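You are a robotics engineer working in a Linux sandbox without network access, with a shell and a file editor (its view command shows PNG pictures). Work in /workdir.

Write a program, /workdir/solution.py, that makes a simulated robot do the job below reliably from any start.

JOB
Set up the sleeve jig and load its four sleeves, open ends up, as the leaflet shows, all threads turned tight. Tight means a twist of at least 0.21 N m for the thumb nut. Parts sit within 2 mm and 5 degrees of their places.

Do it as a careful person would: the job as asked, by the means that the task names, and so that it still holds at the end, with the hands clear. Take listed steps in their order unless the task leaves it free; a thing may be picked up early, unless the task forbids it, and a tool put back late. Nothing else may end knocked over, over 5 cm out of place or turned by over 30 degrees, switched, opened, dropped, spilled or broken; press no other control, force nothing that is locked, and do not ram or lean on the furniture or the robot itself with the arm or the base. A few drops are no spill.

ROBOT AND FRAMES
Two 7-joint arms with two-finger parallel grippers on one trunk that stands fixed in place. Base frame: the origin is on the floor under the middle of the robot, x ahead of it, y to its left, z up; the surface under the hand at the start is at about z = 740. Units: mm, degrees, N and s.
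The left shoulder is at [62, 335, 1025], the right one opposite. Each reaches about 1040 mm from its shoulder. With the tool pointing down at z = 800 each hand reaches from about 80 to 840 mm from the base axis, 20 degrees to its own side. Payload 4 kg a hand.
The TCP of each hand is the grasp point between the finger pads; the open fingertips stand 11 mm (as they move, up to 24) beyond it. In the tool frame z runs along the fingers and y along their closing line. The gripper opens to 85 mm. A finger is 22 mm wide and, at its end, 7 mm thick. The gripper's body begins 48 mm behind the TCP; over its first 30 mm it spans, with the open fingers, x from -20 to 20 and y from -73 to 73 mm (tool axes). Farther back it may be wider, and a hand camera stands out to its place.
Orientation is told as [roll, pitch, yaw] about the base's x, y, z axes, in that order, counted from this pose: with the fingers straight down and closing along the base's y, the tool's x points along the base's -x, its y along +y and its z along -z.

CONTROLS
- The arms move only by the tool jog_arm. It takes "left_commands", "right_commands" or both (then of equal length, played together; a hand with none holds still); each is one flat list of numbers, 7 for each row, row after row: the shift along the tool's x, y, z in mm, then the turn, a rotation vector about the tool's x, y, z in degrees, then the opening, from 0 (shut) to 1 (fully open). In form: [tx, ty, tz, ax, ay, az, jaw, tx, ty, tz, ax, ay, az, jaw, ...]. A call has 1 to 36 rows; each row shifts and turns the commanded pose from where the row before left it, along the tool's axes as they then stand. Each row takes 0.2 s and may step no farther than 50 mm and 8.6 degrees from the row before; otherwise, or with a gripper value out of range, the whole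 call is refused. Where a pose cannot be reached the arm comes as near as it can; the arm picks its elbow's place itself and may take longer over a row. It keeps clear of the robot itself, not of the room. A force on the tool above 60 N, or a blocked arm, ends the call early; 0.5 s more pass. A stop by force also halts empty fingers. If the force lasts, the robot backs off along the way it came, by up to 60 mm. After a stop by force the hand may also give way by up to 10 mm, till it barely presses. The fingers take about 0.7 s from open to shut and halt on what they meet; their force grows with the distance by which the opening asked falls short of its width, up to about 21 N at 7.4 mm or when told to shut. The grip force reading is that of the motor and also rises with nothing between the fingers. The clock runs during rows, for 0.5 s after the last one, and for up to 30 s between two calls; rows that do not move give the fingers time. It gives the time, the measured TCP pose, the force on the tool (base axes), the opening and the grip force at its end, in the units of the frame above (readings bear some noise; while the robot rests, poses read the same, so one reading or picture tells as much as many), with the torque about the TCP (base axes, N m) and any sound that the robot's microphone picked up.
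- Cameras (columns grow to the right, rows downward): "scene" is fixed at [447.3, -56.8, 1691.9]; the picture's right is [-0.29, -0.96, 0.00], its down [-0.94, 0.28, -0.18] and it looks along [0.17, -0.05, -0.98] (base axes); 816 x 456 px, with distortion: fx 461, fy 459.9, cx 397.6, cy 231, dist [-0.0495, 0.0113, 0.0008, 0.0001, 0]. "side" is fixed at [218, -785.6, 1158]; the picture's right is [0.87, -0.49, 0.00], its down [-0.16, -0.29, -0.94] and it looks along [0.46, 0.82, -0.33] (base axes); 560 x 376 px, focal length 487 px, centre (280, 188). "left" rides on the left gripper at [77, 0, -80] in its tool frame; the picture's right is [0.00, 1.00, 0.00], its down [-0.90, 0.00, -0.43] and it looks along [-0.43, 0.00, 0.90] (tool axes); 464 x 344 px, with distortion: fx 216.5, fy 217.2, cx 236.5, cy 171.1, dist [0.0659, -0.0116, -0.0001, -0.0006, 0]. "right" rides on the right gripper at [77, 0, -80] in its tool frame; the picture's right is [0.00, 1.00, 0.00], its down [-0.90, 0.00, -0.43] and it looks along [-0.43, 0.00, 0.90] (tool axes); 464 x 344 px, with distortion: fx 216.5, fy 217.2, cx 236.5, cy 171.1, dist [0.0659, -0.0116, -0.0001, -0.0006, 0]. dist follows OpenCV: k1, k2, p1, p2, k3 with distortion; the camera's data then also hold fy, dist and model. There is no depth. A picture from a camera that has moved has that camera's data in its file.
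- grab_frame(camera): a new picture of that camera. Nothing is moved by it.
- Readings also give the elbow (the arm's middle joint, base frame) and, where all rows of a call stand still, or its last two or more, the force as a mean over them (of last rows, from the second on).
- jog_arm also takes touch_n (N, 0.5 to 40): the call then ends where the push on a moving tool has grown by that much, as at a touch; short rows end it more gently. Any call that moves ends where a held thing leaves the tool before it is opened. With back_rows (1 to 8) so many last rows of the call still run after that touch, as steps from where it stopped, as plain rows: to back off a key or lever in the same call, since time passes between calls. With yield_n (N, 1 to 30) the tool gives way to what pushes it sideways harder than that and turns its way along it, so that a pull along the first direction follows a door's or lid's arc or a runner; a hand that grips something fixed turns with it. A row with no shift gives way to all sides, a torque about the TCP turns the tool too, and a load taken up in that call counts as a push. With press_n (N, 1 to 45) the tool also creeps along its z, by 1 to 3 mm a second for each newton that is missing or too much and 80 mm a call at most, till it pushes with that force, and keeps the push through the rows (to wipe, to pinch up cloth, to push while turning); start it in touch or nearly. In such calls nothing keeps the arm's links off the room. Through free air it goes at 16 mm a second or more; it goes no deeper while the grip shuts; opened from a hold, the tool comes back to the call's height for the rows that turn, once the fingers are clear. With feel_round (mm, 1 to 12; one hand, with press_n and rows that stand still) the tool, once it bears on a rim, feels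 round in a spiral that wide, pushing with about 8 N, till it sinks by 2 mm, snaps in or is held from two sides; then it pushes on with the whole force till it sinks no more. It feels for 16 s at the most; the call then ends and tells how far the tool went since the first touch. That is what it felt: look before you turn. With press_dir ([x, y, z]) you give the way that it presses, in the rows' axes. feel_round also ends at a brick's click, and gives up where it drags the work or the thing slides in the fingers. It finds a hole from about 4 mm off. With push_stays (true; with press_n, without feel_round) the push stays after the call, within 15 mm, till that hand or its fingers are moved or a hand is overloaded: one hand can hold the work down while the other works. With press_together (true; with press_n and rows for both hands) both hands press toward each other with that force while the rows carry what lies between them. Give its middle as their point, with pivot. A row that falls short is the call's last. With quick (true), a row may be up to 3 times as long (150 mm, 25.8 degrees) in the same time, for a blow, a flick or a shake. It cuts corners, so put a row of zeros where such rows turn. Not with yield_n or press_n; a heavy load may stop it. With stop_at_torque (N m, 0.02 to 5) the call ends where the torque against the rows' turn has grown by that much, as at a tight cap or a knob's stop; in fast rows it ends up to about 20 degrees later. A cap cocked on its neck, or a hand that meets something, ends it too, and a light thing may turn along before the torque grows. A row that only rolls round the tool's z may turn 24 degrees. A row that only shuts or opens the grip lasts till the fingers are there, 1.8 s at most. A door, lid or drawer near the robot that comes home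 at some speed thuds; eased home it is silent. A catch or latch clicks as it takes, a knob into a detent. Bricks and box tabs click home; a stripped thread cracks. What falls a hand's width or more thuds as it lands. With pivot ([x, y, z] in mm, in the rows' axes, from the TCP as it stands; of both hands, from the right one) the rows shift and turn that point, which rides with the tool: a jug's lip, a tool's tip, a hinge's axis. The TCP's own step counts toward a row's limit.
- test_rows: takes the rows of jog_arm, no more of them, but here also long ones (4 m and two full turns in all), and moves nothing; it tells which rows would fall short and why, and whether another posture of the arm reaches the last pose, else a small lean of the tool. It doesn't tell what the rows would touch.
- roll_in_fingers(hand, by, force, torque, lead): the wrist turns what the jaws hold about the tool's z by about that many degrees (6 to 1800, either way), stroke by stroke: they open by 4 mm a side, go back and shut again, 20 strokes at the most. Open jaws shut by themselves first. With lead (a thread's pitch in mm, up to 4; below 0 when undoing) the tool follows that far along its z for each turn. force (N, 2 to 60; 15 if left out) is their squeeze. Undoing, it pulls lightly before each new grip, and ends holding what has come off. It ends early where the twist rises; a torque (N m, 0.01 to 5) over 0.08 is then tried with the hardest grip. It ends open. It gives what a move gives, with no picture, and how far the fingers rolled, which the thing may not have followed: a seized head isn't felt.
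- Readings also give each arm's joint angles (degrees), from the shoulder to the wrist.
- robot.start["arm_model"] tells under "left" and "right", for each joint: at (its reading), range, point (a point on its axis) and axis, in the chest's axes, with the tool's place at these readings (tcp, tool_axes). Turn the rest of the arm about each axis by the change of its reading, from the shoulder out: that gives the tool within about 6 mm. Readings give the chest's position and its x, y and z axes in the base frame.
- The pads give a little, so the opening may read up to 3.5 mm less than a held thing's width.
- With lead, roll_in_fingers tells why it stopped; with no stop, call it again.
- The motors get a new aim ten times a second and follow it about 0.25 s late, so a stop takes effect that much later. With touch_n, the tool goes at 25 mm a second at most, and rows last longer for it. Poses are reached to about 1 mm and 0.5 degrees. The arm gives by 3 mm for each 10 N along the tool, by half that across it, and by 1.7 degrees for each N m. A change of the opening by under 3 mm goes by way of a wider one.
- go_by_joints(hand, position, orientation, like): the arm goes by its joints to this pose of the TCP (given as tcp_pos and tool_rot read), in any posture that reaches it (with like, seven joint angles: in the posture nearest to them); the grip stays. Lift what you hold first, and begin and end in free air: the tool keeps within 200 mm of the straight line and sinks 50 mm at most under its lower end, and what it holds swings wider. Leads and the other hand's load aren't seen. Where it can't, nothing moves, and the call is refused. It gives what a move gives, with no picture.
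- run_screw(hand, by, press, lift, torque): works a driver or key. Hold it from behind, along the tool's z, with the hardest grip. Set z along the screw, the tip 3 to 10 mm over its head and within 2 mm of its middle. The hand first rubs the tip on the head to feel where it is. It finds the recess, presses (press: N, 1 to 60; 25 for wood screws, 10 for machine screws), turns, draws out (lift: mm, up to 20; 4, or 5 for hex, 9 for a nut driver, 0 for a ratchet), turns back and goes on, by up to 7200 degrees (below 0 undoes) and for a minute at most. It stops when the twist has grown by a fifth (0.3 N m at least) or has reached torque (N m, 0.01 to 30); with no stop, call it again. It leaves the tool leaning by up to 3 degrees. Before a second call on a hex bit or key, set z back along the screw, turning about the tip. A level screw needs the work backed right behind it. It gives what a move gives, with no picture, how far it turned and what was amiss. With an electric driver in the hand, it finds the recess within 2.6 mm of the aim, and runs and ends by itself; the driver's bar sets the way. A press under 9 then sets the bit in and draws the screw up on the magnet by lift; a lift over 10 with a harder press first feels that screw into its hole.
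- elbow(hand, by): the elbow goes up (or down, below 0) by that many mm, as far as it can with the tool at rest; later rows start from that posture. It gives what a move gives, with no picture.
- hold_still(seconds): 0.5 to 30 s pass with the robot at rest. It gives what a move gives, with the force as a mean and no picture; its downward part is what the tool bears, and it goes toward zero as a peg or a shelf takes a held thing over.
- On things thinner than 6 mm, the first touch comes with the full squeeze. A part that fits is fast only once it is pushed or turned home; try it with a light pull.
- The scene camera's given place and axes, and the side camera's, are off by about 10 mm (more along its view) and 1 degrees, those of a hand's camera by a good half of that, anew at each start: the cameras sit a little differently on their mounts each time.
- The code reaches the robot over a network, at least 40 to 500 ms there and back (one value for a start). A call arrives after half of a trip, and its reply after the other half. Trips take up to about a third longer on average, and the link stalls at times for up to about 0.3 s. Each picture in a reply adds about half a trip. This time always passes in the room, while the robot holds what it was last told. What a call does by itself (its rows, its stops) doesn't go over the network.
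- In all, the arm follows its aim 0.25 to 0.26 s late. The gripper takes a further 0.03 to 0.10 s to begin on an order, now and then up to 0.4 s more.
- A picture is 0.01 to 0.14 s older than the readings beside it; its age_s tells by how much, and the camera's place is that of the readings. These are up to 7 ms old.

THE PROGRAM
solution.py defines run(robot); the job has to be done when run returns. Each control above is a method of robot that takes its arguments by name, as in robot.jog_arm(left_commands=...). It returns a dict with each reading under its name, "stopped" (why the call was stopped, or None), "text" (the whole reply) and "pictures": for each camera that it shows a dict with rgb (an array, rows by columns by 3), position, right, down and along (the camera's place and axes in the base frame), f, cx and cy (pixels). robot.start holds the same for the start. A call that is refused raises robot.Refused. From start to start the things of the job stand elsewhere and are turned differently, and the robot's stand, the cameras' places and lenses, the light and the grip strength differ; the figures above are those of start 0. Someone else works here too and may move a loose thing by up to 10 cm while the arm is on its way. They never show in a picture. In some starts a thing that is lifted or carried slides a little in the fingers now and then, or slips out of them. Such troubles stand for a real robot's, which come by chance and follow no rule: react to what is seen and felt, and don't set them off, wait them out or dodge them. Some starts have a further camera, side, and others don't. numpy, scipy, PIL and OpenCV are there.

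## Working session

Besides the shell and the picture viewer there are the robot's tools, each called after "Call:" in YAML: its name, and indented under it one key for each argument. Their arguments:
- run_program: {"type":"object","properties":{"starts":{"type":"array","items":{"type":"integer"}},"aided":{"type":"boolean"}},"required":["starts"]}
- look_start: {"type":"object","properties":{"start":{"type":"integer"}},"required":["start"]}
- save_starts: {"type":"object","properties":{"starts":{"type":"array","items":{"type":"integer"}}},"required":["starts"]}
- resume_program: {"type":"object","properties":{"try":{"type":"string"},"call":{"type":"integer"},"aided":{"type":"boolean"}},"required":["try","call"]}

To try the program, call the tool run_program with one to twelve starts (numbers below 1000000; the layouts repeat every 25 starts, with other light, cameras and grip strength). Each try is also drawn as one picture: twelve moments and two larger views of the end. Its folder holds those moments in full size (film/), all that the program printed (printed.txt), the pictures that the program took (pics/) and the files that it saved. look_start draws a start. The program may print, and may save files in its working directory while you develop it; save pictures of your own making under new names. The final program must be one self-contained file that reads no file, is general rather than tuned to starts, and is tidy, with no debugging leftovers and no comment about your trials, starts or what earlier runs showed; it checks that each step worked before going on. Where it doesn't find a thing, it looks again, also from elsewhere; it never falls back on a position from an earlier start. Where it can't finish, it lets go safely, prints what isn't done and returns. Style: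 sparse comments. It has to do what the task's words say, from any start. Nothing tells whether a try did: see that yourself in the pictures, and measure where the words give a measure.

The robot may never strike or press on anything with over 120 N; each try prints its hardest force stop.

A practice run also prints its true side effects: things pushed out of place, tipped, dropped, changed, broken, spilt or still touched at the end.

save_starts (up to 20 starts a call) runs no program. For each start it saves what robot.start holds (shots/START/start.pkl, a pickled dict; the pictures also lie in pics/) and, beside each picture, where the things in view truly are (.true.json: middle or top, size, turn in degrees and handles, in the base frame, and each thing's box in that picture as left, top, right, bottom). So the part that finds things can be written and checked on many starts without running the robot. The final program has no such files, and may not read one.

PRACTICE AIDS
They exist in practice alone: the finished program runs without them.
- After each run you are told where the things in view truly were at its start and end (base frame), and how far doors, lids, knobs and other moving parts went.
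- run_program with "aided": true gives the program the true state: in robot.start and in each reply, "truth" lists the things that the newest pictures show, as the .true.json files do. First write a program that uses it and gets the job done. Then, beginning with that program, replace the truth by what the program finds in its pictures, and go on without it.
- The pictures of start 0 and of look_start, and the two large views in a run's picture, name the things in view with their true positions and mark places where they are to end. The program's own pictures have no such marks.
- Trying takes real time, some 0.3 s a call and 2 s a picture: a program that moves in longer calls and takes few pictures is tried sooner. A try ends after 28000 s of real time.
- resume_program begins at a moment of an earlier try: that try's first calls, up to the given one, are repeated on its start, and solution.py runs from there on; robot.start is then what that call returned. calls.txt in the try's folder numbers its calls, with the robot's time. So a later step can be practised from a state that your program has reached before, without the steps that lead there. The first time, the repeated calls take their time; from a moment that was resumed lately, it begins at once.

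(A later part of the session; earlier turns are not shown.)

Call:
run_program:
  starts: [0,1]
  aided: true

```text
start 0: the program ran to its end; ended at 871 s after 226 calls; force stops 0; side effects: none; picture: runs/008_start0/film.png
truly, at the start (base frame, mm): blue nest middle [694.0, -110.0, 753.0], turned -33.0 degrees; aluminium sleeve middle [593.0, -415.0, 778.0], turned 90.0 degrees; red nest middle [731.0, 43.0, 753.0], turned -24.0 degrees; copper sleeve middle [593.0, -375.0, 778.0], turned 90.0 degrees; blue nest middle [783.0, -158.0, 753.0], turned 166.0 degrees; aluminium sleeve middle [637.0, -375.0, 778.0], turned 90.0 degrees; red nest middle [583.0, 19.0, 753.0], turned 153.0 degrees; copper sleeve middle [637.0, -415.0, 778.0], turned 90.0 degrees; guide bridge middle [740.0, -170.0, 759.0], turned -90.0 degrees; thumb nut middle [600.0, 114.0, 748.0], turned 58.0 degrees; thumb nut middle [413.0, -124.0, 748.0], turned 79.0 degrees
truly, at the end (base frame, mm): blue nest middle [605.0, -96.0, 786.0], turned -33.0 degrees; aluminium sleeve middle [606.0, -200.0, 813.0], turned 105.0 degrees; red nest middle [640.0, -64.0, 765.0], turned -115.0 degrees; copper sleeve middle [605.0, -140.0, 813.0], turned 120.0 degrees; blue nest middle [605.0, -200.0, 786.0], turned 165.0 degrees; aluminium sleeve middle [606.0, -96.0, 813.0], turned 105.0 degrees; red nest middle [605.0, -140.0, 786.0], turned 149.0 degrees; copper sleeve middle [607.0, -244.0, 806.0], turned 96.0 degrees; guide bridge middle [606.0, -170.0, 814.0], turned -90.0 degrees; thumb nut middle [605.0, -298.0, 827.0], turned -19.0 degrees; thumb nut middle [605.0, -42.0, 827.0], turned -28.0 degrees; gripper body middle [598.0, -565.0, 769.0], turned -90.0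 degrees; gripper body middle [598.0, -645.0, 769.0], turned -90.0 degrees; centring bush middle [545.0, -710.0, 749.0], turned 90.0 degrees
le [0.1 0.2 2.5] 0.62 1.0 truth-est [-0.1 -0.  -1.6] tilt 0 yaw -19.0
[165 739] ----- aluminium sleeve 74 mm left of the middle
[165 739] grip plan right [ 637.8 -375.7  816.5] (np.float64(-14.999999999999996), array([ 0.5, -0.1,  0. ])) 26.0 1.32
[167 743] examined aluminium sleeve [ 638.  -374.8  777.2] [-0. -0.  1.] 0.51 1.0 truth-est [-1.  -0.2  0.8] tilt 0 yaw 90.0
[173 757] held aluminium sleeve [-0.9 -0.3 -0.7] [ 0.  -0.2  0. ] 0.75 truth-est [-1.2  0.5  0.9] tilt 0 yaw 105.0 jig [-0.3  0.2 -0. ] 0.49
[176 765] gap 0.63 [ 0.9 -0.4  0.9]
[179 768] seated? aluminium sleeve 74 mm left of the middle [0.1 0.2 4.5] 0.6 0.76 truth-est [ 0.3 -0.1 -3.6] tilt 0 yaw 105.0
[179 768] ----- copper sleeve 30 mm left of the middle
[179 768] grip plan right [ 593.8 -375.4  816.4] (np.float64(-30.00000000000003), array([ 0.5, -0.1,  0. ])) 26.0 3.05
[182 780] examined copper sleeve [ 593.9 -374.9  777.1] [-0. -0.  1.] 0.56 0.64 truth-est [-0.9 -0.1  0.9] tilt 0 yaw 90.0
[188 794] held copper sleeve [-1.  -0.4 -0.6] [-0.  -0.2 -0. ] 0.78 truth-est [-1.9  0.5  1.5] tilt 0 yaw 121.0 jig [-0.2 -0.2 -0. ] 0.55
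[192 804] gap 0.93 [0.6 0.6 1.1]
[195 807] seated? copper sleeve 30 mm left of the middle [-0.   0.   1.7] 0.49 0.53 truth-est [-0.5  0.1 -0.5] tilt 0 yaw 120.0
[195 807] ----- aluminium sleeve 30 mm right of the middle
[195 807] grip plan right [ 593.6 -415.4  816.1] (np.float64(-30.00000000000003), array([ 0.5, -0.1,  0. ])) 26.0 2.98
[197 811] examined aluminium sleeve [ 593.7 -415.1  776.8] [-0. -0.  1.] 0.51 0.94 truth-est [-0.7  0.1  1.2] tilt 0 yaw 90.0
[203 825] held aluminium sleeve [-1.  -0.2 -0.8] [-0.1 -0.1  0. ] 0.73 truth-est [-1.3  0.2  0.8] tilt 0 yaw 105.0 jig [ 0.6  0.1 -0. ] 0.55
[209 836] gap 1.12 [ 0.6 -0.5  0.5]
[212 840] seated? aluminium sleeve 30 mm right of the middle [0.1 0.3 3.4] 0.65 0.72 truth-est [ 0.6 -0.2 -1.7] tilt 0 yaw 105.0
[212 840] ----- copper sleeve 74 mm right of the middle
[212 840] grip plan right [ 637.6 -415.7  816.2] (np.float64(-30.00000000000003), array([ 0.5, -0.1,  0. ])) 26.0 2.61
[214 844] examined copper sleeve [ 637.9 -415.1  776.9] [ 0. -0.  1.] 0.52 0.72 truth-est [-0.9  0.1  1.1] tilt 0 yaw 90.0
[220 857] held copper sleeve [-0.6 -0.3 -0.6] [0.  0.3 0. ] 0.67 truth-est [-0.5  0.5  0.8] tilt 1 yaw 106.0 jig [0.8 0.3 0. ] 0.57
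[222 863] gap -4.22 [ 1.9 -2.1  1.2]
[225 867] seated? copper sleeve 74 mm right of the middle [-0.1 -0.1 -4.7] 0.55 0.38 truth-est [ 1.9  0.2 -0.2] tilt 3 yaw 96.0
real time 1407 cpu 98

start 1: the program ran to its end; ended at 955 s after 282 calls; force stops 0; side effects: none; picture: runs/008_start1/film.png
truly, at the start (base frame, mm): blue nest middle [423.0, -256.0, 753.0], turned -1.0 degrees; aluminium sleeve middle [543.0, -465.0, 778.0], turned 90.0 degrees; red nest middle [754.0, 76.0, 753.0], turned 18.0 degrees; copper sleeve middle [543.0, -425.0, 778.0], turned 90.0 degrees; blue nest middle [449.0, 6.0, 753.0], turned -12.0 degrees; aluminium sleeve middle [587.0, -425.0, 778.0], turned 90.0 degrees; red nest middle [677.0, 15.0, 753.0], turned 83.0 degrees; copper sleeve middle [587.0, -465.0, 778.0], turned 90.0 degrees; guide bridge middle [677.0, -237.0, 759.0], turned -90.0 degrees; thumb nut middle [502.0, 179.0, 748.0], turned -150.0 degrees; thumb nut middle [441.0, -185.0, 748.0], turned -30.0 degrees
truly, at the end (base frame, mm): blue nest middle [555.0, -146.0, 786.0], turned 7.0 degrees; aluminium sleeve middle [555.0, -250.0, 813.0], turned 122.0 degrees; red nest middle [555.0, -190.0, 786.0], turned -11.0 degrees; copper sleeve middle [555.0, -190.0, 813.0], turned 123.0 degrees; blue nest middle [555.0, -250.0, 786.0], turned -42.0 degrees; aluminium sleeve middle [554.0, -146.0, 813.0], turned 122.0 degrees; red nest middle [642.0, -88.0, 751.0], turned 90.0 degrees; copper sleeve middle [554.0, -293.0, 805.0], turned 105.0 degrees; guide bridge middle [555.0, -219.0, 814.0], turned -90.0 degrees; thumb nut middle [555.0, -348.0, 827.0], turned 12.0 degrees; thumb nut middle [555.0, -92.0, 827.0], turned -138.0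 degrees; gripper body middle [548.0, -615.0, 769.0], turned -90.0 degrees; gripper body middle [548.0, -695.0, 769.0], turned -90.0 degrees; centring bush middle [495.0, -760.0, 749.0], turned 90.0 degrees
  0.   0.3] 0.43 0.47 truth-est [ 0.2 -0.5  1. ] tilt 0 yaw 123.0
[221 827] ----- aluminium sleeve 30 mm right of the middle
[221 827] grip plan right [ 543.  -424.7  817.8] (np.float64(45.0), array([ 0.1,  0.1, -0. ])) 26.0 2.67
[223 831] examined aluminium sleeve [ 543.  -424.7  778.5] [ 0. -0.  1.] 0.2 0.96 truth-est [  0.  -40.3  -0.5] tilt 0 yaw 90.0
aluminium sleeve 30 mm right of the middle: the aluminium sleeve is not where it was seen
[225 835] ----- aluminium sleeve 30 mm right of the middle
[225 835] grip plan right [ 543.  -464.7  817.8] (np.float64(45.0), array([ 0.1,  0.1, -0. ])) 26.0 2.04
[227 838] examined aluminium sleeve [ 542.8 -464.6  778.5] [-0.  0.  1.] 0.49 0.82 truth-est [ 0.2 -0.4 -0.5] tilt 0 yaw 90.0
[233 852] held aluminium sleeve [-0.9  0.2 -0.6] [-0.  -0.6 -0. ] 0.84 truth-est [ 0.2 -1.2 -0.1] tilt 0 yaw 120.0 jig [-0.1  0.3  0. ] 0.55
[239 863] gap 2.19 [-0.2  0.   0.2]
[240 865] gap 2.19 [-0.3  0.8  1.2]
[242 868] held aluminium sleeve [-0.6 -0.1 -0.2] [ 0.2 -0.9  0. ] 0.82 truth-est [-0.3 -0.7 -0.6] tilt 1 yaw 120.0 jig [0.2 0.1 0. ] 0.56
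[247 879] gap 2.2 [-0.3 -0.6  0.4]
[248 881] gap 2.2 [-0.4  0.   0.6]
[251 892] gap 1.5 [ 0.  -0.6  0.8]
[252 894] gap 1.5 [-0.5 -0.8  1.4]
[254 897] held aluminium sleeve [ 0. -0.  0.] [-0.   1.8  0. ] 0.85 truth-est [-0.9 -1.4  0.1] tilt 4 yaw 122.0 jig [0.2 0.3 0. ] 0.55
[260 909] gap 1.32 [0.4 0.1 0.3]
[263 912] seated? aluminium sleeve 30 mm right of the middle [-0.1 -0.   1.1] 0.39 0.83 truth-est [ 0.  -0.4  0.2] tilt 0 yaw 122.0
[263 912] ----- copper sleeve 74 mm right of the middle
[263 912] grip plan right [ 543.  -464.7  817.8] (np.float64(45.0), array([ 0.1,  0.1, -0. ])) 26.0 2.56
[265 916] examined copper sleeve [ 542.9 -464.6  778.5] [ 0. -0.  1.] 0.11 0.0 truth-est [44.1 -0.4 -0.5] tilt 0 yaw 90.0
copper sleeve 74 mm right of the middle: the copper sleeve is not where it was seen
[267 920] ----- copper sleeve 74 mm right of the middle
[267 920] grip plan right [ 587.  -464.7  817.7] (np.float64(45.0), array([ 0.1,  0.1, -0. ])) 26.0 1.93
[269 922] examined copper sleeve [ 587.  -464.7  778.4] [-0.  0.  1.] 0.51 0.54 truth-est [ 0.  -0.3 -0.4] tilt 0 yaw 90.0
[275 936] held copper sleeve [-0.8 -0.  -0.5] [ 0.  -0.9  0. ] 0.75 truth-est [-0.1 -0.4 -0.1] tilt 0 yaw 105.0 jig [0.3 0.  0. ] 0.57
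[278 944] gap -5.59 [0.3 0.3 0.6]
[281 947] seated? copper sleeve 74 mm right of the middle [-0.2  0.1 -4.2] 0.38 0.36 truth-est [-0.9  0.5 -2.4] tilt 0 yaw 105.0
real time 1614 cpu 68
```

```bash
cd /workdir; cut -c1-330 runs/008_start0/printed.txt | head -150
```

```text
[13 30] calibrated right [-1.8  5.5  6.  -0.6  0.2  0.6] [ 605.5 -169.9  785. ] -0.19 0.8
[24 64] calibrated left [ 1.6 -0.7 -6.2 -0.1  0.1 -0. ] [ 605.7 -169.4  785.4] -0.08 0.79
[24 64] holder [  11.  -225.4  -18.7] 0.76 leaflet [211.9   4.3 -42.5]
[24 64] noticed red nest [584.3  19.  753. ] [-0.  0.  1.] 0.9
[24 64] noticed blue nest [ 695.7 -111.5  753. ] [-0.  0.  1.] 0.83
[24 64] noticed thumb nut [601.4 114.3 748. ] [-0. -0.  1.] 0.81
[24 64] noticed blue nest [ 785.4 -160.1  753. ] [-0. -0.  1.] 0.72
[24 64] noticed red nest [733.4  41.8 753. ] [-0.  0.  1.] 0.7
[24 64] noticed thumb nut [ 415.  -122.8  748. ] [0. 0. 1.] 0.53
[24 64] bridge [ 740.8 -170.4  759.3] [ 0.4 -1.6  0. ] 0.73
[24 64] ----- blue nest 74 mm left of the middle
[24 64] grip plan right [ 695.7 -111.5  777.4] (np.float64(-14.999999999999996), array([-0., -0.,  0.])) 40.0 14.81
[27 98] examined blue nest [ 694.7 -110.5  753. ] [-0.  0.  1.] 0.82 0.96 truth-est [-0.7  0.5 -0. ] tilt 0 yaw -33.0
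[33 111] held blue nest [-0.4 -0.4  0.6] [-0.  -0.4 -0. ] 0.85 truth-est [-0.6  0.3  1. ] tilt 0 yaw -33.0 jig [-0.6 -0.1 -0. ] 0.72
[39 120] gap -1.37 [-0.1 -0.6  4.1]
[42 124] seated? blue nest 74 mm left of the middle [-0.   0.3 -0.5] 0.79 0.76 truth-est [-0.7  0.6 -0.1] tilt 0 yaw -33.0
[42 124] ----- red nest 30 mm left of the middle
[42 124] grip plan right [584.3  19.  777.4] (np.float64(-14.999999999999998), array([-0., -0.,  0.])) 40.0 2.07
[44 128] examined red nest [583.9  18.8 753. ] [-0.  0.  1.] 0.85 0.75 truth-est [-0.9  0.2  0. ] tilt 0 yaw 153.0
red nest 30 mm left of the middle: the fingers missed the red nest
[50 139] ----- red nest 30 mm left of the middle
[50 139] grip plan right [728.   43.2 779.8] (np.float64(-14.998962105580457), array([ -5.2, -19.4,   0. ])) 40.0 21.63
[52 142] examined red nest [732.5  42.6 753. ] [-0.  0.  1.] 0.79 0.78 truth-est [-1.5  0.4  0. ] tilt 0 yaw -24.0
[52 142] noticed red nest [633.5  36.3 753.1] [-0. -0.  1.] 0.75
red nest 30 mm left of the middle: the red nest slipped out of the fingers
[60 159] ----- red nest 30 mm left of the middle
[60 159] grip plan right [633.5  36.3 777.5] (np.float64(1.4357313685521162e-21), array([ 0., -0.,  0.])) 40.0 2.02
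[62 162] examined red nest [633.4  35.6 753. ] [-0. -0.  1.] 0.8 0.74 truth-est [-0.4  0.4 -0. ] tilt 0 yaw 152.0
[62 162] noticed red nest [644.8 -70.3 753. ] [-0.  0.  1.] 0.34
[69 177] held red nest [-0.4 -0.2  1.1] [-0.1 -0.  -0. ] 0.81 truth-est [-0.9 -0.1  0.3] tilt 1 yaw 150.0 jig [-0.  -0.2 -0. ] 0.82
[75 187] gap -0.26 [0.  0.  0.6]
[78 190] seated? red nest 30 mm left of the middle [-0.  -0.1 -0.5] 0.75 0.86 truth-est [-0.6 -0.1  0.2] tilt 0 yaw 149.0
[78 190] ----- blue nest 30 mm right of the middle
[78 190] grip plan right [ 782.5 -160.1  779. ] (np.float64(-0.0007891248128089076), array([  0., -10.,   0.])) 40.0 12.2
[80 194] examined blue nest [ 784.  -158.2  753. ] [-0. -0.  1.] 0.82 1.0 truth-est [-1.   0.2 -0. ] tilt 0 yaw 166.0
[86 207] held blue nest [-1.  -0.   0.5] [ 0.1  0.  -0. ] 0.88 truth-est [-1.9 -0.   0.2] tilt 0 yaw 166.0 jig [ 0.5 -0.1  0.1] 0.73
[89 213] gap -0.18 [ 1.  -0.6  1.4]
[92 216] seated? blue nest 30 mm right of the middle [0.  0.1 0.6] 0.75 0.79 truth-est [-0.4 -0.2 -0.4] tilt 0 yaw 166.0
[92 216] ----- red nest 74 mm right of the middle
red nest 74 mm right of the middle: the red nest cannot be gripped where it is
[94 228] ----- red nest 74 mm right of the middle
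red nest 74 mm right of the middle: the red nest cannot be gripped where it is
[96 240] ----- red nest 74 mm right of the middle
red nest 74 mm right of the middle: the red nest cannot be gripped where it is
[98 252] ----- red nest 74 mm right of the middle
red nest 74 mm right of the middle: the red nest cannot be gripped where it is
[100 263] ----- red nest 74 mm right of the middle
red nest 74 mm right of the middle: the red nest cannot be gripped where it is
[102 274] ----- guide bridge
[102 274] grip plan right [ 740.8 -170.5  772. ] (np.float64(-89.97810698306509), array([ 0.4,  0. , -0. ])) 48.0 7.55
[104 279] examined guide bridge [ 740.6 -169.5  759.8] [-0. -0.  1.] 0.81 1.0 truth-est [-0.6 -0.5 -0.8] tilt 0 yaw -90.0
[111 293] held guide bridge [-0.  -0.1  0.3] [ 1.2 -0.1  0. ] 0.69 truth-est [-0.  -0.2 -0.9] tilt 2 yaw -90.0 jig [-0.1 -0.2 -0. ] 0.3
[115 300] gap 15.12 [-0.4  0.9 -0.5]
[116 302] gap 9.22 [-0.4 -0.1  1.2]
[117 304] gap 9.12 [-0.2 -0.4  1.1]
[119 306] held guide bridge [-0.2 -0.1 -0.6] [2.4 3.5 0.5] 0.73 truth-est [ 0.1  0.2 -0.3] tilt 4 yaw -91.0 jig [ 0.  -0.4 -0. ] 0.24
[124 314] gap 8.38 [-0.6 -0.1 -1.2]
[125 317] gap 1.48 [-0.3  0.4  0.9]
[128 320] seated? guide bridge [ 0.4 -0.   1.1] 0.74 1.0 truth-est [ 0.2  0.1 -1.2] tilt 0 yaw -90.0
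[128 320] ----- thumb nut 128 mm left of the middle
[128 320] grip plan right [ 415.  -122.8  765.4] (np.float64(-75.00000000000003), array([-0.,  0.,  0.])) 46.0 21.79
[130 326] examined thumb nut [ 413.3 -124.3  748.1] [0. 0. 1.] 0.6 0.92 truth-est [-0.3  0.3 -0.1] tilt 0 yaw 79.0
[136 340] held thumb nut [-0.2  0.1  0.3] [-0.   0.4  0. ] 0.66 truth-est [ 0.1  0.8 -0. ] tilt 0 yaw 64.0 jig [-0.3  0.1  0. ] 0.2
[139 344] gap 4.95 [ 0.4 -0.2  0. ]
[140 408] ce: [0.8, -0.6, 0.1]
left_mean force: [0.16, -0.1, -0.07]
left_ft_torque: [0.01, -0.04, -0.03]
left_opening: 85.3
left_gripper_force: 0.0
left_joint angles: [-40.2, 1.0, -19.7, 114.6, 0.3, 64.4, 110.2]
left_elbow: [62.8, 339.0, 1447.9]
right_tcp_pos: [605.5, -41.6, 846.8]
right_tool_rot: [0.1, 0.7, 29.3]
right_wrist_force: [-0.1, -0.2, -0.7]
right_mean force: [-0.03, -0.04, 0.17]
right_ft_torque: [0.02, 0.01, -0.01]
right_opening: 41.7
right_gripper_force: 0.1
right_joint angles: [41.2, 54.4, 31.0, 62.2, -26.3, 70.6, -163.0]
right_elbow: [324.1, -107.9, 1264.7]
chest position: [0.0, -0.0, 1024.7]
chest axes: [[1.0, 0.0, 0.0], [0.0, 1.0, 0.0], [0.0, 0.0, 1.0]]
fingers rolled: 960.0
strokes: 6
[141 479] force: [0.0, -0.4, -0.1]
left_mean force: [0.0, 0.04, 0.0]
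left_ft_torque: [-0.03, -0.01, 0.01]
left_opening: 85.3
left_gripper_force: 0.0
left_joint angles: [-40.1, 1.0, -19.7, 114.6, 0.3, 64.4, 110.2]
left_elbow: [62.8, 339.0, 1447.9]
right_tcp_pos: [605.7, -41.9, 844.4]
right_tool_rot: [1.1, 0.5, 29.0]
right_wrist_force: [1.0, -0.1, 0.8]
right_mean force: [-0.07, -0.18, 0.07]
right_ft_torque: [-0.02, -0.04, 0.03]
right_opening: 41.3
right_gripper_force: 0.1
right_joint angles: [41.6, 54.7, 32.9, 62.7, -29.2, 70.7, -161.3]
right_elbow: [323.9, -106.0, 1267.3]
chest position: [0.0, -0.0, 1024.7]
chest axes: [[1.0, 0.0, 0.0], [0.0, 1.0, 0.0], [0.0, 0.0, 1.0]]
fingers rolled: 900.0
strokes: 6
[142 502] 7]
left_ft_torque: [-0.01, 0.0, 0.0]
left_opening: 85.3
left_gripper_force: 0.2
left_joint angles: [-40.1, 1.0, -19.7, 114.6, 0.3, 64.4, 110.2]
left_elbow: [62.8, 339.0, 1447.9]
right_tcp_pos: [605.5, -41.7, 844.1]
right_tool_rot: [-0.6, -0.5, -136.3]
right_wrist_force: [-0.4, -0.1, 0.0]
right_mean force: [-0.04, 0.09, -0.13]
right_ft_torque: [-0.02, 0.0, 0.0]
right_opening: 41.3
right_gripper_force: 0.1
right_joint angles: [22.8, 53.0, -10.8, 61.4, 8.9, 66.9, 10.8]
right_elbow: [372.7, -205.5, 1277.2]
chest position: [0.0, -0.0, 1024.7]
chest axes: [[1.0, 0.0, 0.0], [0.0, 1.0, 0.0], [0.0, 0.0, 1.0]]
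fingers rolled: 31.0
strokes: 2
stopped: the twist at the wrist rose to the torque asked for
[145 505] seated? thumb nut 128 mm left of the middle [-0.5  0.5 -0.9] 0.7 1.0 truth-est [-0.3 -0.3 -0.2] tilt 0 yaw -28.0
[145 505] ----- thumb nut 128 mm right of the middle
[145 505] grip plan right [601.4 114.3 765.4] (np.float64(-120.00000000000001), array([ 0., -0.,  0.])) 46.0 39.86
[147 509] examined thumb nut [600.1 114.2 748. ] [-0.  0.  1.] 0.67 0.93 truth-est [-0.1 -0.2 -0. ] tilt 0 yaw 58.0
[153 525] held thumb nut [-0.1  0.   0.3] [-0.   0.8  0. ] 0.75 truth-est [ 0.6 -0.3  0.6] tilt 1 yaw 87.0 jig [0.4 0.2 0. ] 0.51
[159 534] gap 7.14 [-1.2  0.1 -0.1]
[160 597] _force: [0.3, -0.4, 0.1]
left_mean force: [0.01, -0.28, 0.06]
left_ft_torque: [0.0, 0.01, -0.01]
left_opening: 85.3
left_gripper_force: 0.0
left_joint angles: [-40.0, 1.0, -19.6, 114.6, 0.3, 64.4, 110.2]
left_elbow: [62.8, 339.0, 1447.9]
right_tcp_pos: [604.8, -297.7, 848.9]
right_tool_rot: [0.1, 0.2, -10.2]
right_wrist_force: [-0.4, 0.3, 0.2]
right_mean force: [0.05, 0.03, 0.01]
right_ft_torque: [0.0, -0.01, 0.02]
right_opening: 42.1
right_gripper_force: 0.1
right_joint angles: [28.6, 49.6, 47.8, 82.3, -38.4, 65.4, -164.8]
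right_elbow: [348.5, -178.9, 1295.3]
chest position: [0.0, -0.0, 1024.7]
chest axes: [[1.0, 0.0, 0.0], [0.0, 1.0, 0.0], [0.0, 0.0, 1.0]]
fingers rolled: 1000.0
strokes: 6
```

View /workdir/runs/008_start0/film.png

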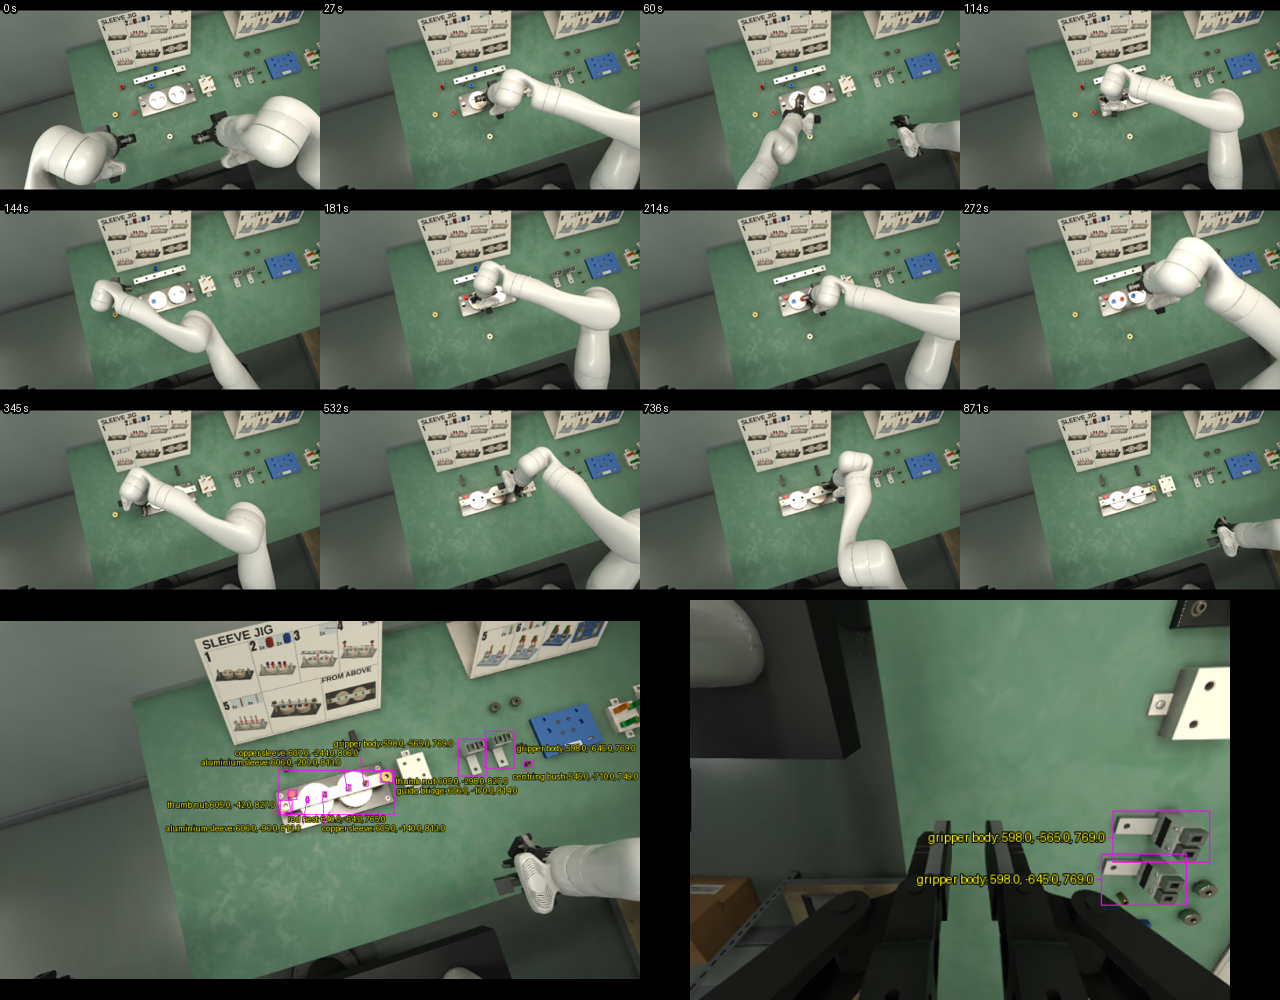

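```bash
cd /workdir; sed -n '43,60p;104,128p' runs/008_start0/calls.log | cut -c1-250; grep -v '^left_\|^right_\|^chest' runs/008_start1/printed.txt | cut -c1-250 | head -120
```

```text
43 128.0 r jog_  [583.0 19.7 843.9] [0.0 0.1 -15.0] F [0.3 -0.4 -0.1] Tz 0.0 o 39.9 j7 107.1 
44 r grab_frame 
45 129.9 r jog_  [582.7 19.2 815.3] [0.0 0.1 -15.0] F [-0.1 -0.9 -0.9] Tz -0.01 o 39.9 j7 106.2 
46 133.0 r jog_ {'touch_n': 5} [584.9 19.0 774.5] [0.0 0.1 -15.0] F [0.1 0.1 -0.4] Tz 0.01 o 39.9 j7 105.5 
47 134.2 r jog_  [583.1 18.7 777.7] [0.1 0.1 -15.0] F [0.3 0.0 0.2] Tz 0.01 o 39.9 j7 105.3 
48 135.5 r jog_  [583.0 18.7 777.7] [0.0 0.1 -15.0] F [-0.2 0.8 0.6] Tz 0.01 o 0.0 j7 105.3 
49 137.2 r jog_  [582.9 18.7 777.7] [0.1 0.1 -15.0] F [0.0 0.0 0.1] Tz 0.02 o 8.1 j7 105.3 
50 139.4 r jog_  [583.9 18.4 833.2] [0.0 0.1 -15.0] F [0.1 -0.3 -0.4] Tz -0.01 o 8.1 j7 107.3 
51 142.1 r jog_  [706.5 49.4 840.3] [-0.1 -20.0 -15.1] F [-0.3 -0.4 0.5] Tz 0.01 o 40.1 j7 108.7 
52 r grab_frame 
53 144.1 r jog_  [716.9 47.3 811.6] [-0.1 -20.0 -15.1] F [0.9 -0.5 -0.2] Tz -0.02 o 40.1 j7 109.3 
54 147.1 r jog_ {'touch_n': 5} [728.3 44.8 778.2] [-0.1 -20.0 -15.1] F [-0.1 -0.2 0.2] Tz -0.03 o 40.1 j7 110.1 
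55 148.3 r jog_  [726.3 43.7 779.6] [-0.1 -20.0 -14.6] F [0.4 0.5 -0.1] Tz -0.01 o 40.1 j7 110.0 
56 149.7 r jog_  [725.9 43.5 780.1] [-0.1 -20.0 -14.6] F [-0.4 -1.0 1.6] Tz -0.03 o 21.4 j7 109.9 
57 152.1 r jog_  [726.6 43.8 819.3] [-0.1 -20.0 -14.6] F [0.2 0.6 -0.5] Tz -0.01 o 21.4 j7 111.9 
58 155.6 r jog_  [627.5 -102.8 862.4] [0.3 -20.3 -3.2] F [0.5 -1.5 0.4] Tz 0.08 o 0.0 j7 106.9 {'stopped': 'stopped in row 12 (right hand): the held thing left the tool; the commanded pose is now the measured one'}
59 156.8 r jog_  [627.0 -99.1 862.5] [0.4 -20.2 -3.1] F [1.7 -0.1 -0.2] Tz -0.02 o 8.2 j7 106.9 
60 158.9 r jog_  [618.1 -99.2 916.4] [0.4 -20.2 -3.2] F [-0.1 0.3 0.3] Tz -0.02 o 8.2 j7 111.1 
104 r grab_frame 
105 280.9 r jog_  [738.9 -170.0 807.6] [-0.5 0.3 -90.4] F [-0.5 -0.3 0.4] Tz -0.03 o 48.2 j7 66.5 
106 283.6 r jog_ {'touch_n': 5} [739.0 -168.5 771.4] [-0.5 0.3 -90.4] F [-0.1 -0.3 0.3] Tz -0.03 o 48.2 j7 65.9 
107 284.8 r jog_  [741.0 -169.0 772.7] [0.0 0.2 -90.4] F [0.1 -0.4 0.8] Tz 0.01 o 48.2 j7 65.7 
108 286.5 r jog_  [740.9 -168.9 772.7] [0.0 0.2 -90.3] F [-0.2 0.2 0.0] Tz 0.0 o 30.1 j7 65.7 
109 288.9 r jog_  [741.8 -169.8 812.5] [0.0 0.2 -90.4] F [0.4 -1.5 -0.5] Tz 0.05 o 30.1 j7 66.2 
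110 293.1 r jog_  [602.5 -166.2 857.0] [-1.6 0.3 -90.0] F [0.5 0.1 -0.8] Tz 0.01 o 30.1 j7 51.8 
111 r grab_frame 
112 295.6 r jog_  [605.5 -170.0 848.0] [-0.2 0.7 -90.2] F [0.0 0.5 -1.1] Tz 0.02 o 30.1 j7 51.2 
113 296.7 r jog_  [606.8 -171.2 846.6] [-0.2 0.7 -90.3] F [-0.4 0.5 -1.6] Tz 0.02 o 30.1 j7 51.3 
114 297.9 r jog_  [605.9 -169.9 847.2] [-0.2 0.6 -90.2] F [0.2 -0.4 -2.1] Tz 0.01 o 30.1 j7 51.2 
115 299.8 r jog_ {'touch_n': 5} [606.6 -169.9 842.3] [-0.3 0.7 -90.5] F [-0.4 0.9 -0.5] Tz -0.11 o 30.1 j7 51.0 {'stopped': 'stopped in row 5 (right hand): the force on the tool changed by as much as was asked; the commanded pose now l'}
116 302.0 r jog_ {'touch_n': 9} [607.8 -169.7 836.4] [-0.1 0.9 -90.6] F [-0.4 -0.1 1.2] Tz -0.06 o 30.1 j7 50.7 {'stopped': 'stopped in row 7 (right hand): the force on the tool changed by as much as was asked; the commanded pose now l'}
117 303.8 r jog_ {'touch_n': 12} [606.7 -169.8 836.3] [0.0 0.6 -90.3] F [-0.2 -0.4 1.1] Tz -0.02 o 30.1 j7 50.8 {'stopped': 'stopped in row 5 (right hand): the force on the tool changed by as much as was asked; the commanded pose now l'}
118 305.9 r jog_  [607.1 -170.5 856.9] [0.0 0.6 -90.3] F [-0.7 0.3 -0.2] Tz 0.02 o 30.1 j7 51.7 
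119 r grab_frame 
120 308.4 r jog_  [606.4 -169.3 846.8] [2.1 -2.8 -89.5] F [0.3 0.5 -1.3] Tz -0.01 o 30.1 j7 48.7 
121 309.6 r jog_  [604.9 -168.5 846.7] [2.0 -3.3 -90.0] F [-0.4 1.1 -1.0] Tz 0.0 o 30.1 j7 47.9 
122 310.8 r jog_  [604.6 -168.4 845.8] [2.1 -3.1 -89.9] F [0.4 -0.1 -0.9] Tz 0.02 o 30.1 j7 48.0 
123 312.0 r jog_  [604.8 -168.9 846.5] [2.2 -2.7 -89.4] F [0.1 -0.5 -1.3] Tz 0.01 o 30.1 j7 48.6 
124 314.3 r jog_ {'touch_n': 5} [604.8 -169.0 834.9] [2.2 -2.6 -89.6] F [-0.6 -0.1 -1.2] Tz -0.15 o 30.1 j7 48.0 {'stopped': 'stopped in row 7 (right hand): the force on the tool changed by as much as was asked; the commanded pose now l'}
125 316.7 r jog_ {'touch_n': 9} [605.1 -168.9 828.0] [2.2 -2.4 -89.7] F [-0.3 0.4 0.9] Tz -0.1 o 30.1 j7 47.8 {'stopped': 'stopped in row 8 (right hand): the force on the tool changed by as much as was asked; the commanded pose now l'}
126 318.4 r jog_  [605.1 -168.9 828.0] [2.2 -2.4 -89.7] F [0.6 -0.3 -0.6] Tz -0.02 o 39.5 j7 47.8 
127 320.5 r jog_  [605.3 -168.4 883.2] [2.2 -2.4 -89.7] F [-1.0 -0.1 0.7] Tz -0.02 o 39.5 j7 50.4 
128 r grab_frame 
[13 31] calibrated right [ 4.4  0.1 -1.2  0.   0.3 -0.1] [ 554.9 -219.5  785.2] 0.05 0.84
[24 66] calibrated left [ 0.6  0.3  4.3 -0.3  0.6 -0.2] [ 554.5 -218.8  784.8] 0.05 0.78
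[24 66] holder [   9.8 -225.1  -18.9] 0.9 leaflet [216.  -46.2 -41.5]
[24 66] noticed blue nest [ 422.8 -256.   753.2] [ 0. -0.  1.] 0.88
[24 66] noticed blue nest [448.5   6.4 753.1] [ 0. -0.  1.] 0.85
[24 66] noticed red nest [676.9  15.7 753.2] [-0. -0.  1.] 0.7
[24 66] noticed thumb nut [ 441.4 -184.1  748.2] [-0. -0.  1.] 0.68
[24 66] noticed red nest [754.4  76.7 753.2] [-0. -0.  1.] 0.6
[24 66] noticed thumb nut [501.3 178.5 748.2] [ 0. -0.  1.] 0.54
[24 66] bridge [ 677.2 -236.6  758.8] [ 0.1 -1.  -0.2] 0.66
[24 66] ----- blue nest 74 mm left of the middle
[24 66] grip plan left [ 422.8 -256.   777.6] (np.float64(-30.000000000000036), array([ 0.,  0., -0.])) 40.0 1.9
[26 98] examined blue nest [ 422.8 -255.2  753.1] [-0.  0.  1.] 0.74 0.96 truth-est [ 0.2 -0.8 -0.1] tilt 0 yaw -1.0
[33 112] held blue nest [-0.8  0.6  0.9] [ 0.2  0.1 -0. ] 0.59 truth-est [-0.  -0.2  1.2] tilt 0 yaw 14.0 jig [-0.1  0.  -0.1] 0.63
[35 117] gap -0.8 [ 0.9 -1.1  0.8]
[38 121] seated? blue nest 74 mm left of the middle [ 0.   0.  -0.5] 0.78 0.81 truth-est [ 0.5 -1.2  0.6] tilt 0 yaw 14.0
[38 121] ----- red nest 30 mm left of the middle
[38 121] grip plan left [674.   15.7 779.1] (np.float64(-0.0008971400841690624), array([  0., -10.,   0.])) 40.0 12.2
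[40 125] examined red nest [676.8  15.7 753.1] [-0. -0.  1.] 0.6 0.82 truth-est [ 0.2 -0.7 -0.1] tilt 0 yaw 83.0
red nest 30 mm left of the middle: the red nest slipped out of the fingers
[47 142] ----- red nest 30 mm left of the middle
[47 142] grip plan left [751.9  75.2 779.1] (np.float64(30.00101463930938), array([ 5. , -8.7,  0. ])) 40.0 13.65
[49 145] examined red nest [753.8  76.7 753.1] [-0. -0.  1.] 0.66 0.69 truth-est [ 0.2 -0.7 -0.1] tilt 0 yaw 18.0
[56 161] held red nest [-0.7  0.6  0.6] [ 0.2 -0.3 -0. ] 0.6 truth-est [-0.8 -0.3  0.6] tilt 0 yaw -12.0 jig [ 0.3  0.  -0.1] 0.68
[59 167] gap -0.12 [ 0.5 -0.2  0.7]
[62 170] seated? red nest 30 mm left of the middle [ 0.   0.2 -0.9] 0.74 0.83 truth-est [ 0.4 -1.4  1.1] tilt 0 yaw -12.0
[62 170] ----- blue nest 30 mm right of the middle
[62 170] grip plan right [448.5   6.4 777.5] (np.float64(-30.000000000000036), array([ 0.,  0., -0.])) 40.0 13.05
[65 180] examined blue nest [448.9   5.7 753.1] [-0.  0.  1.] 0.84 0.99 truth-est [ 0.1  0.3 -0.1] tilt 0 yaw -12.0
[72 196] held blue nest [-0.5  0.   0.8] [-0.  0. -0.] 0.76 truth-est [-0.1  0.7  0.4] tilt 0 yaw -42.0 jig [ 0. -0.  0.] 0.72
[76 202] gap 9.6 [-0.1 -1.1  0.6]
[77 205] gap -0.7 [ 1.1 -1.2  0. ]
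[80 208] seated? blue nest 30 mm right of the middle [-0.1  0.   0.4] 0.72 0.82 truth-est [ 0.1 -0.5 -0.5] tilt 0 yaw -42.0
[80 208] ----- red nest 74 mm right of the middle
[84 215] noticed red nest [642.6 -84.4 753.2] [ 0. -0.  1.] 0.28
[84 215] grip plan right [642.6 -84.4 777.6] (np.float64(-14.999999999999996), array([ 0.,  0., -0.])) 40.0 5.58
[86 220] examined red nest [642.4 -86.  753.2] [ 0. -0.  1.] 0.24 0.93 truth-est [-0.4 -2.  -2.2] tilt 90 yaw 90.0
red nest 74 mm right of the middle: the red nest is not where it was seen
[88 224] ----- red nest 74 mm right of the middle
[92 232] noticed red nest [643.8 -84.8 753.2] [-0.  0.  1.] 0.27
[92 232] grip plan right [643.8 -84.8 777.6] (np.float64(-30.00000000000003), array([-0., -0.,  0.])) 40.0 5.55
[94 236] examined red nest [643.1 -83.9 753.2] [0. 0. 1.] 0.27 0.76 truth-est [-1.1 -4.1 -2.2] tilt 90 yaw 90.0
red nest 74 mm right of the middle: the red nest is not where it was seen
[96 240] ----- red nest 74 mm right of the middle
[100 247] noticed red nest [642.8 -85.3 753.2] [-0.  0.  1.] 0.29
[100 247] grip plan right [642.8 -85.3 777.6] (np.float64(-14.999999999999996), array([-0., -0.,  0.])) 40.0 5.58
[102 252] examined red nest [642.6 -86.  753.2] [0. 0. 1.] 0.19 0.89 truth-est [-0.6 -2.  -2.2] tilt 90 yaw 90.0
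red nest 74 mm right of the middle: the red nest is not where it was seen
[104 256] ----- red nest 74 mm right of the middle
[108 264] noticed red nest [643.4 -84.6 753.2] [-0. -0.  1.] 0.25
[108 264] grip plan right [643.4 -84.6 777.6] (np.float64(-14.999999999999998), array([ 0., -0.,  0.])) 40.0 5.58
[110 269] examined red nest [642.3 -85.7 753.2] [-0. -0.  1.] 0.21 0.9 truth-est [-0.3 -2.3 -2.2] tilt 90 yaw 90.0
red nest 74 mm right of the middle: the red nest is not where it was seen
[112 274] ----- red nest 74 mm right of the middle
[116 281] noticed red nest [643.3 -84.4 753.2] [-0. -0.  1.] 0.29
[116 281] grip plan right [643.3 -84.4 777.6] (np.float64(-14.999999999999996), array([ 0., -0.,  0.])) 40.0 5.58
[118 286] examined red nest [642.6 -86.2 753.2] [ 0. -0.  1.] 0.19 0.9 truth-est [-0.6 -1.8 -2.2] tilt 90 yaw 90.0
red nest 74 mm right of the middle: the red nest is not where it was seen
[120 290] ----- guide bridge
[120 290] grip plan right [ 677.2 -236.7  771.4] (np.float64(-90.17405752024152), array([ 0.1, -0. ,  0. ])) 48.0 4.45
[122 294] examined guide bridge [ 677.1 -236.9  759.8] [-0. -0.  1.] 0.76 1.0 truth-est [-0.1 -0.1 -0.8] tilt 0 yaw -90.0
[129 309] held guide bridge [ 0.4 -0.1  0.1] [1.7 0.1 0.1] 0.71 truth-est [-0.3  0.3 -0.5] tilt 1 yaw -90.0 jig [ 0.2 -0.3 -0. ] 0.34
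[133 316] gap 0.65 [-0.3  0.1  0. ]
[136 320] seated? guide bridge [-0.   0.4  0.3] 0.76 1.0 truth-est [ 0.   0.2 -0.5] tilt 0 yaw -90.0
[136 320] ----- thumb nut 128 mm left of the middle
[136 320] grip plan right [ 441.4 -184.1  765.5] (np.float64(-75.00000000000003), array([ 0., -0.,  0.])) 46.0 22.24
[138 324] examined thumb nut [ 441.1 -184.1  748.2] [-0.  0.  1.] 0.67 0.89 truth-est [-0.1 -0.9 -0.2] tilt 0 yaw -30.0
[144 338] held thumb nut [-0.3  0.2 -0.4] [ 0.   0.6 -0. ] 0.6 truth-est [ 0.3 -0.7 -0. ] tilt 0 yaw -45.0 jig [-0.3  0.5 -0. ] 0.24
[146 342] gap 6.64 [ 1.  -0.2  0.5]
[147 406] ce: [0.2, -0.1, -0.8]
fingers rolled: 980.0
strokes: 6
[148 477] ist_force: [-0.1, 0.4, 0.5]
fingers rolled: 900.0
strokes: 6
[149 498] left_ft_torque: [0.0, 0.02, -0.03]
fingers rolled: 2.0
strokes: 2
stopped: the twist at the wrist rose to the torque asked for
[152 502] seated? thumb nut 128 mm left of the middle [0.  0.3 0. ] 0.67 0.99 truth-est [ 0.1 -0.7 -0.3] tilt 0 yaw -138.0
[152 502] ----- thumb nut 128 mm right of the middle
[152 502] grip plan right [501.3 178.5 765.5] (np.float64(-165.00000000000003), array([ 0.,  0., -0.])) 46.0 25.35
[154 506] examined thumb nut [501.8 179.2 748.2] [0. 0. 1.] 0.61 0.88 truth-est [ 0.2 -0.2 -0.2] tilt 0 yaw -150.0
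[161 524] held thumb nut [-0.6 -0.1 -0.8] [ 0.  1. -0.] 0.76 truth-est [ 0.5 -0.  -0.4] tilt 0 yaw 105.0 jig [0.4 0.3 0. ] 0.28
[166 532] gap 7.0 [0.2 1.  0.1]
[167 594] orce: [0.1, -0.4, -0.4]
fingers rolled: 840.0
strokes: 6
[168 666] rce: [0.4, -0.3, 0.6]
fingers rolled: 900.0
strokes: 6
[169 692] ft_ft_torque: [0.0, -0.04, -0.01]
fingers rolled: 143.0
strokes: 3
stopped: the twist at the wrist rose to the torque asked for
[172 695] seated? thumb nut 128 mm right of the middle [-0.1  0.2  0.2] 0.67 0.99 truth-est [-0.  -0.6 -0.2] tilt 0 yaw 12.0
[172 695] ----- aluminium sleeve 74 mm left of the middle
[172 695] grip plan right [ 587.  -424.7  817.8] (np.float64(45.0), array([ 0.1,  0.1, -0. ])) 26.0 1.17
[174 699] examined aluminium sleeve [ 586.8 -424.7  778.5] [ 0. -0.  1.] 0.48 0.94 truth-est [ 0.2 -0.3 -0.5] tilt 0 yaw 90.0
[180 713] held aluminium sleeve [-0.8 -0.1 -0.5] [ 0.  -0.6  0. ] 0.88 truth-est [-0.5 -0.9 -0.5] tilt 0 yaw 120.0 jig [ 0.2  0.3 -0. ] 0.51
[186 725] gap 2.15 [-0.4 -0.2  0.7]
[187 727] gap 2.15 [-0.1  1.1  1. ]
[189 730] held aluminium sleeve [-0.4  0.  -0.2] [0.  0.1 0. ] 0.85 truth-est [-0.2 -1.  -0.3] tilt 0 yaw 120.0 jig [-0.   0.1 -0. ] 0.54
[192 738] gap 2.66 [ 0.  -0.1  0.1]
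[193 740] gap 2.56 [-0.8 -0.2  1.2]
[196 760] gap 0.16 [0.6 0.1 0.3]
[199 764] seated? aluminium sleeve 74 mm left of the middle [-0.2  0.  -0.2] 0.55 0.85 truth-est [-0.8 -0.5  1.4] tilt 0 yaw 122.0
[199 764] ----- copper sleeve 30 mm left of the middle
[199 764] grip plan right [ 543.  -424.7  817.8] (np.float64(45.0), array([ 0.1,  0.1, -0. ])) 26.0 3.64
[201 768] examined copper sleeve [ 542.9 -424.7  778.5] [-0. -0.  1.] 0.53 0.58 truth-est [ 0.1 -0.3 -0.5] tilt 0 yaw 90.0
[207 783] held copper sleeve [-0.5  0.2  0.2] [ 0.1 -1.   0. ] 0.87 truth-est [ 0.3 -0.8 -0.6] tilt 0 yaw 120.0 jig [-0.1  0.  -0. ] 0.54
[209 789] gap 2.29 [-0.3  0.   0.4]
[210 791] gap 2.19 [ 0.2 -0.5  1.5]
[212 794] held copper sleeve [-0.1  0.1  0.4] [0.  0.3 0. ] 0.79 truth-est [ 0.3 -0.9  0.3] tilt 1 yaw 120.0 jig [ 0.1 -0.  -0. ] 0.52
[214 801] gap 1.87 [ 0.4 -0.2  0.8]
[215 803] gap 1.87 [-1.4 -1.1  0.9]
[218 824] gap -0.13 [ 0.3 -0.3  0.4]
[221 827] seated? copper sleeve 30 mm left of the middle [-0.1  0.   0.3] 0.43 0.47 truth-est [ 0.2 -0.5  1. ] tilt 0 yaw 123.0
[221 827] ----- aluminium sleeve 30 mm right of the middle
[221 827] grip plan right [ 543.  -424.7  817.8] (np.float64(45.0), array([ 0.1,  0.1, -0. ])) 26.0 2.67
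```

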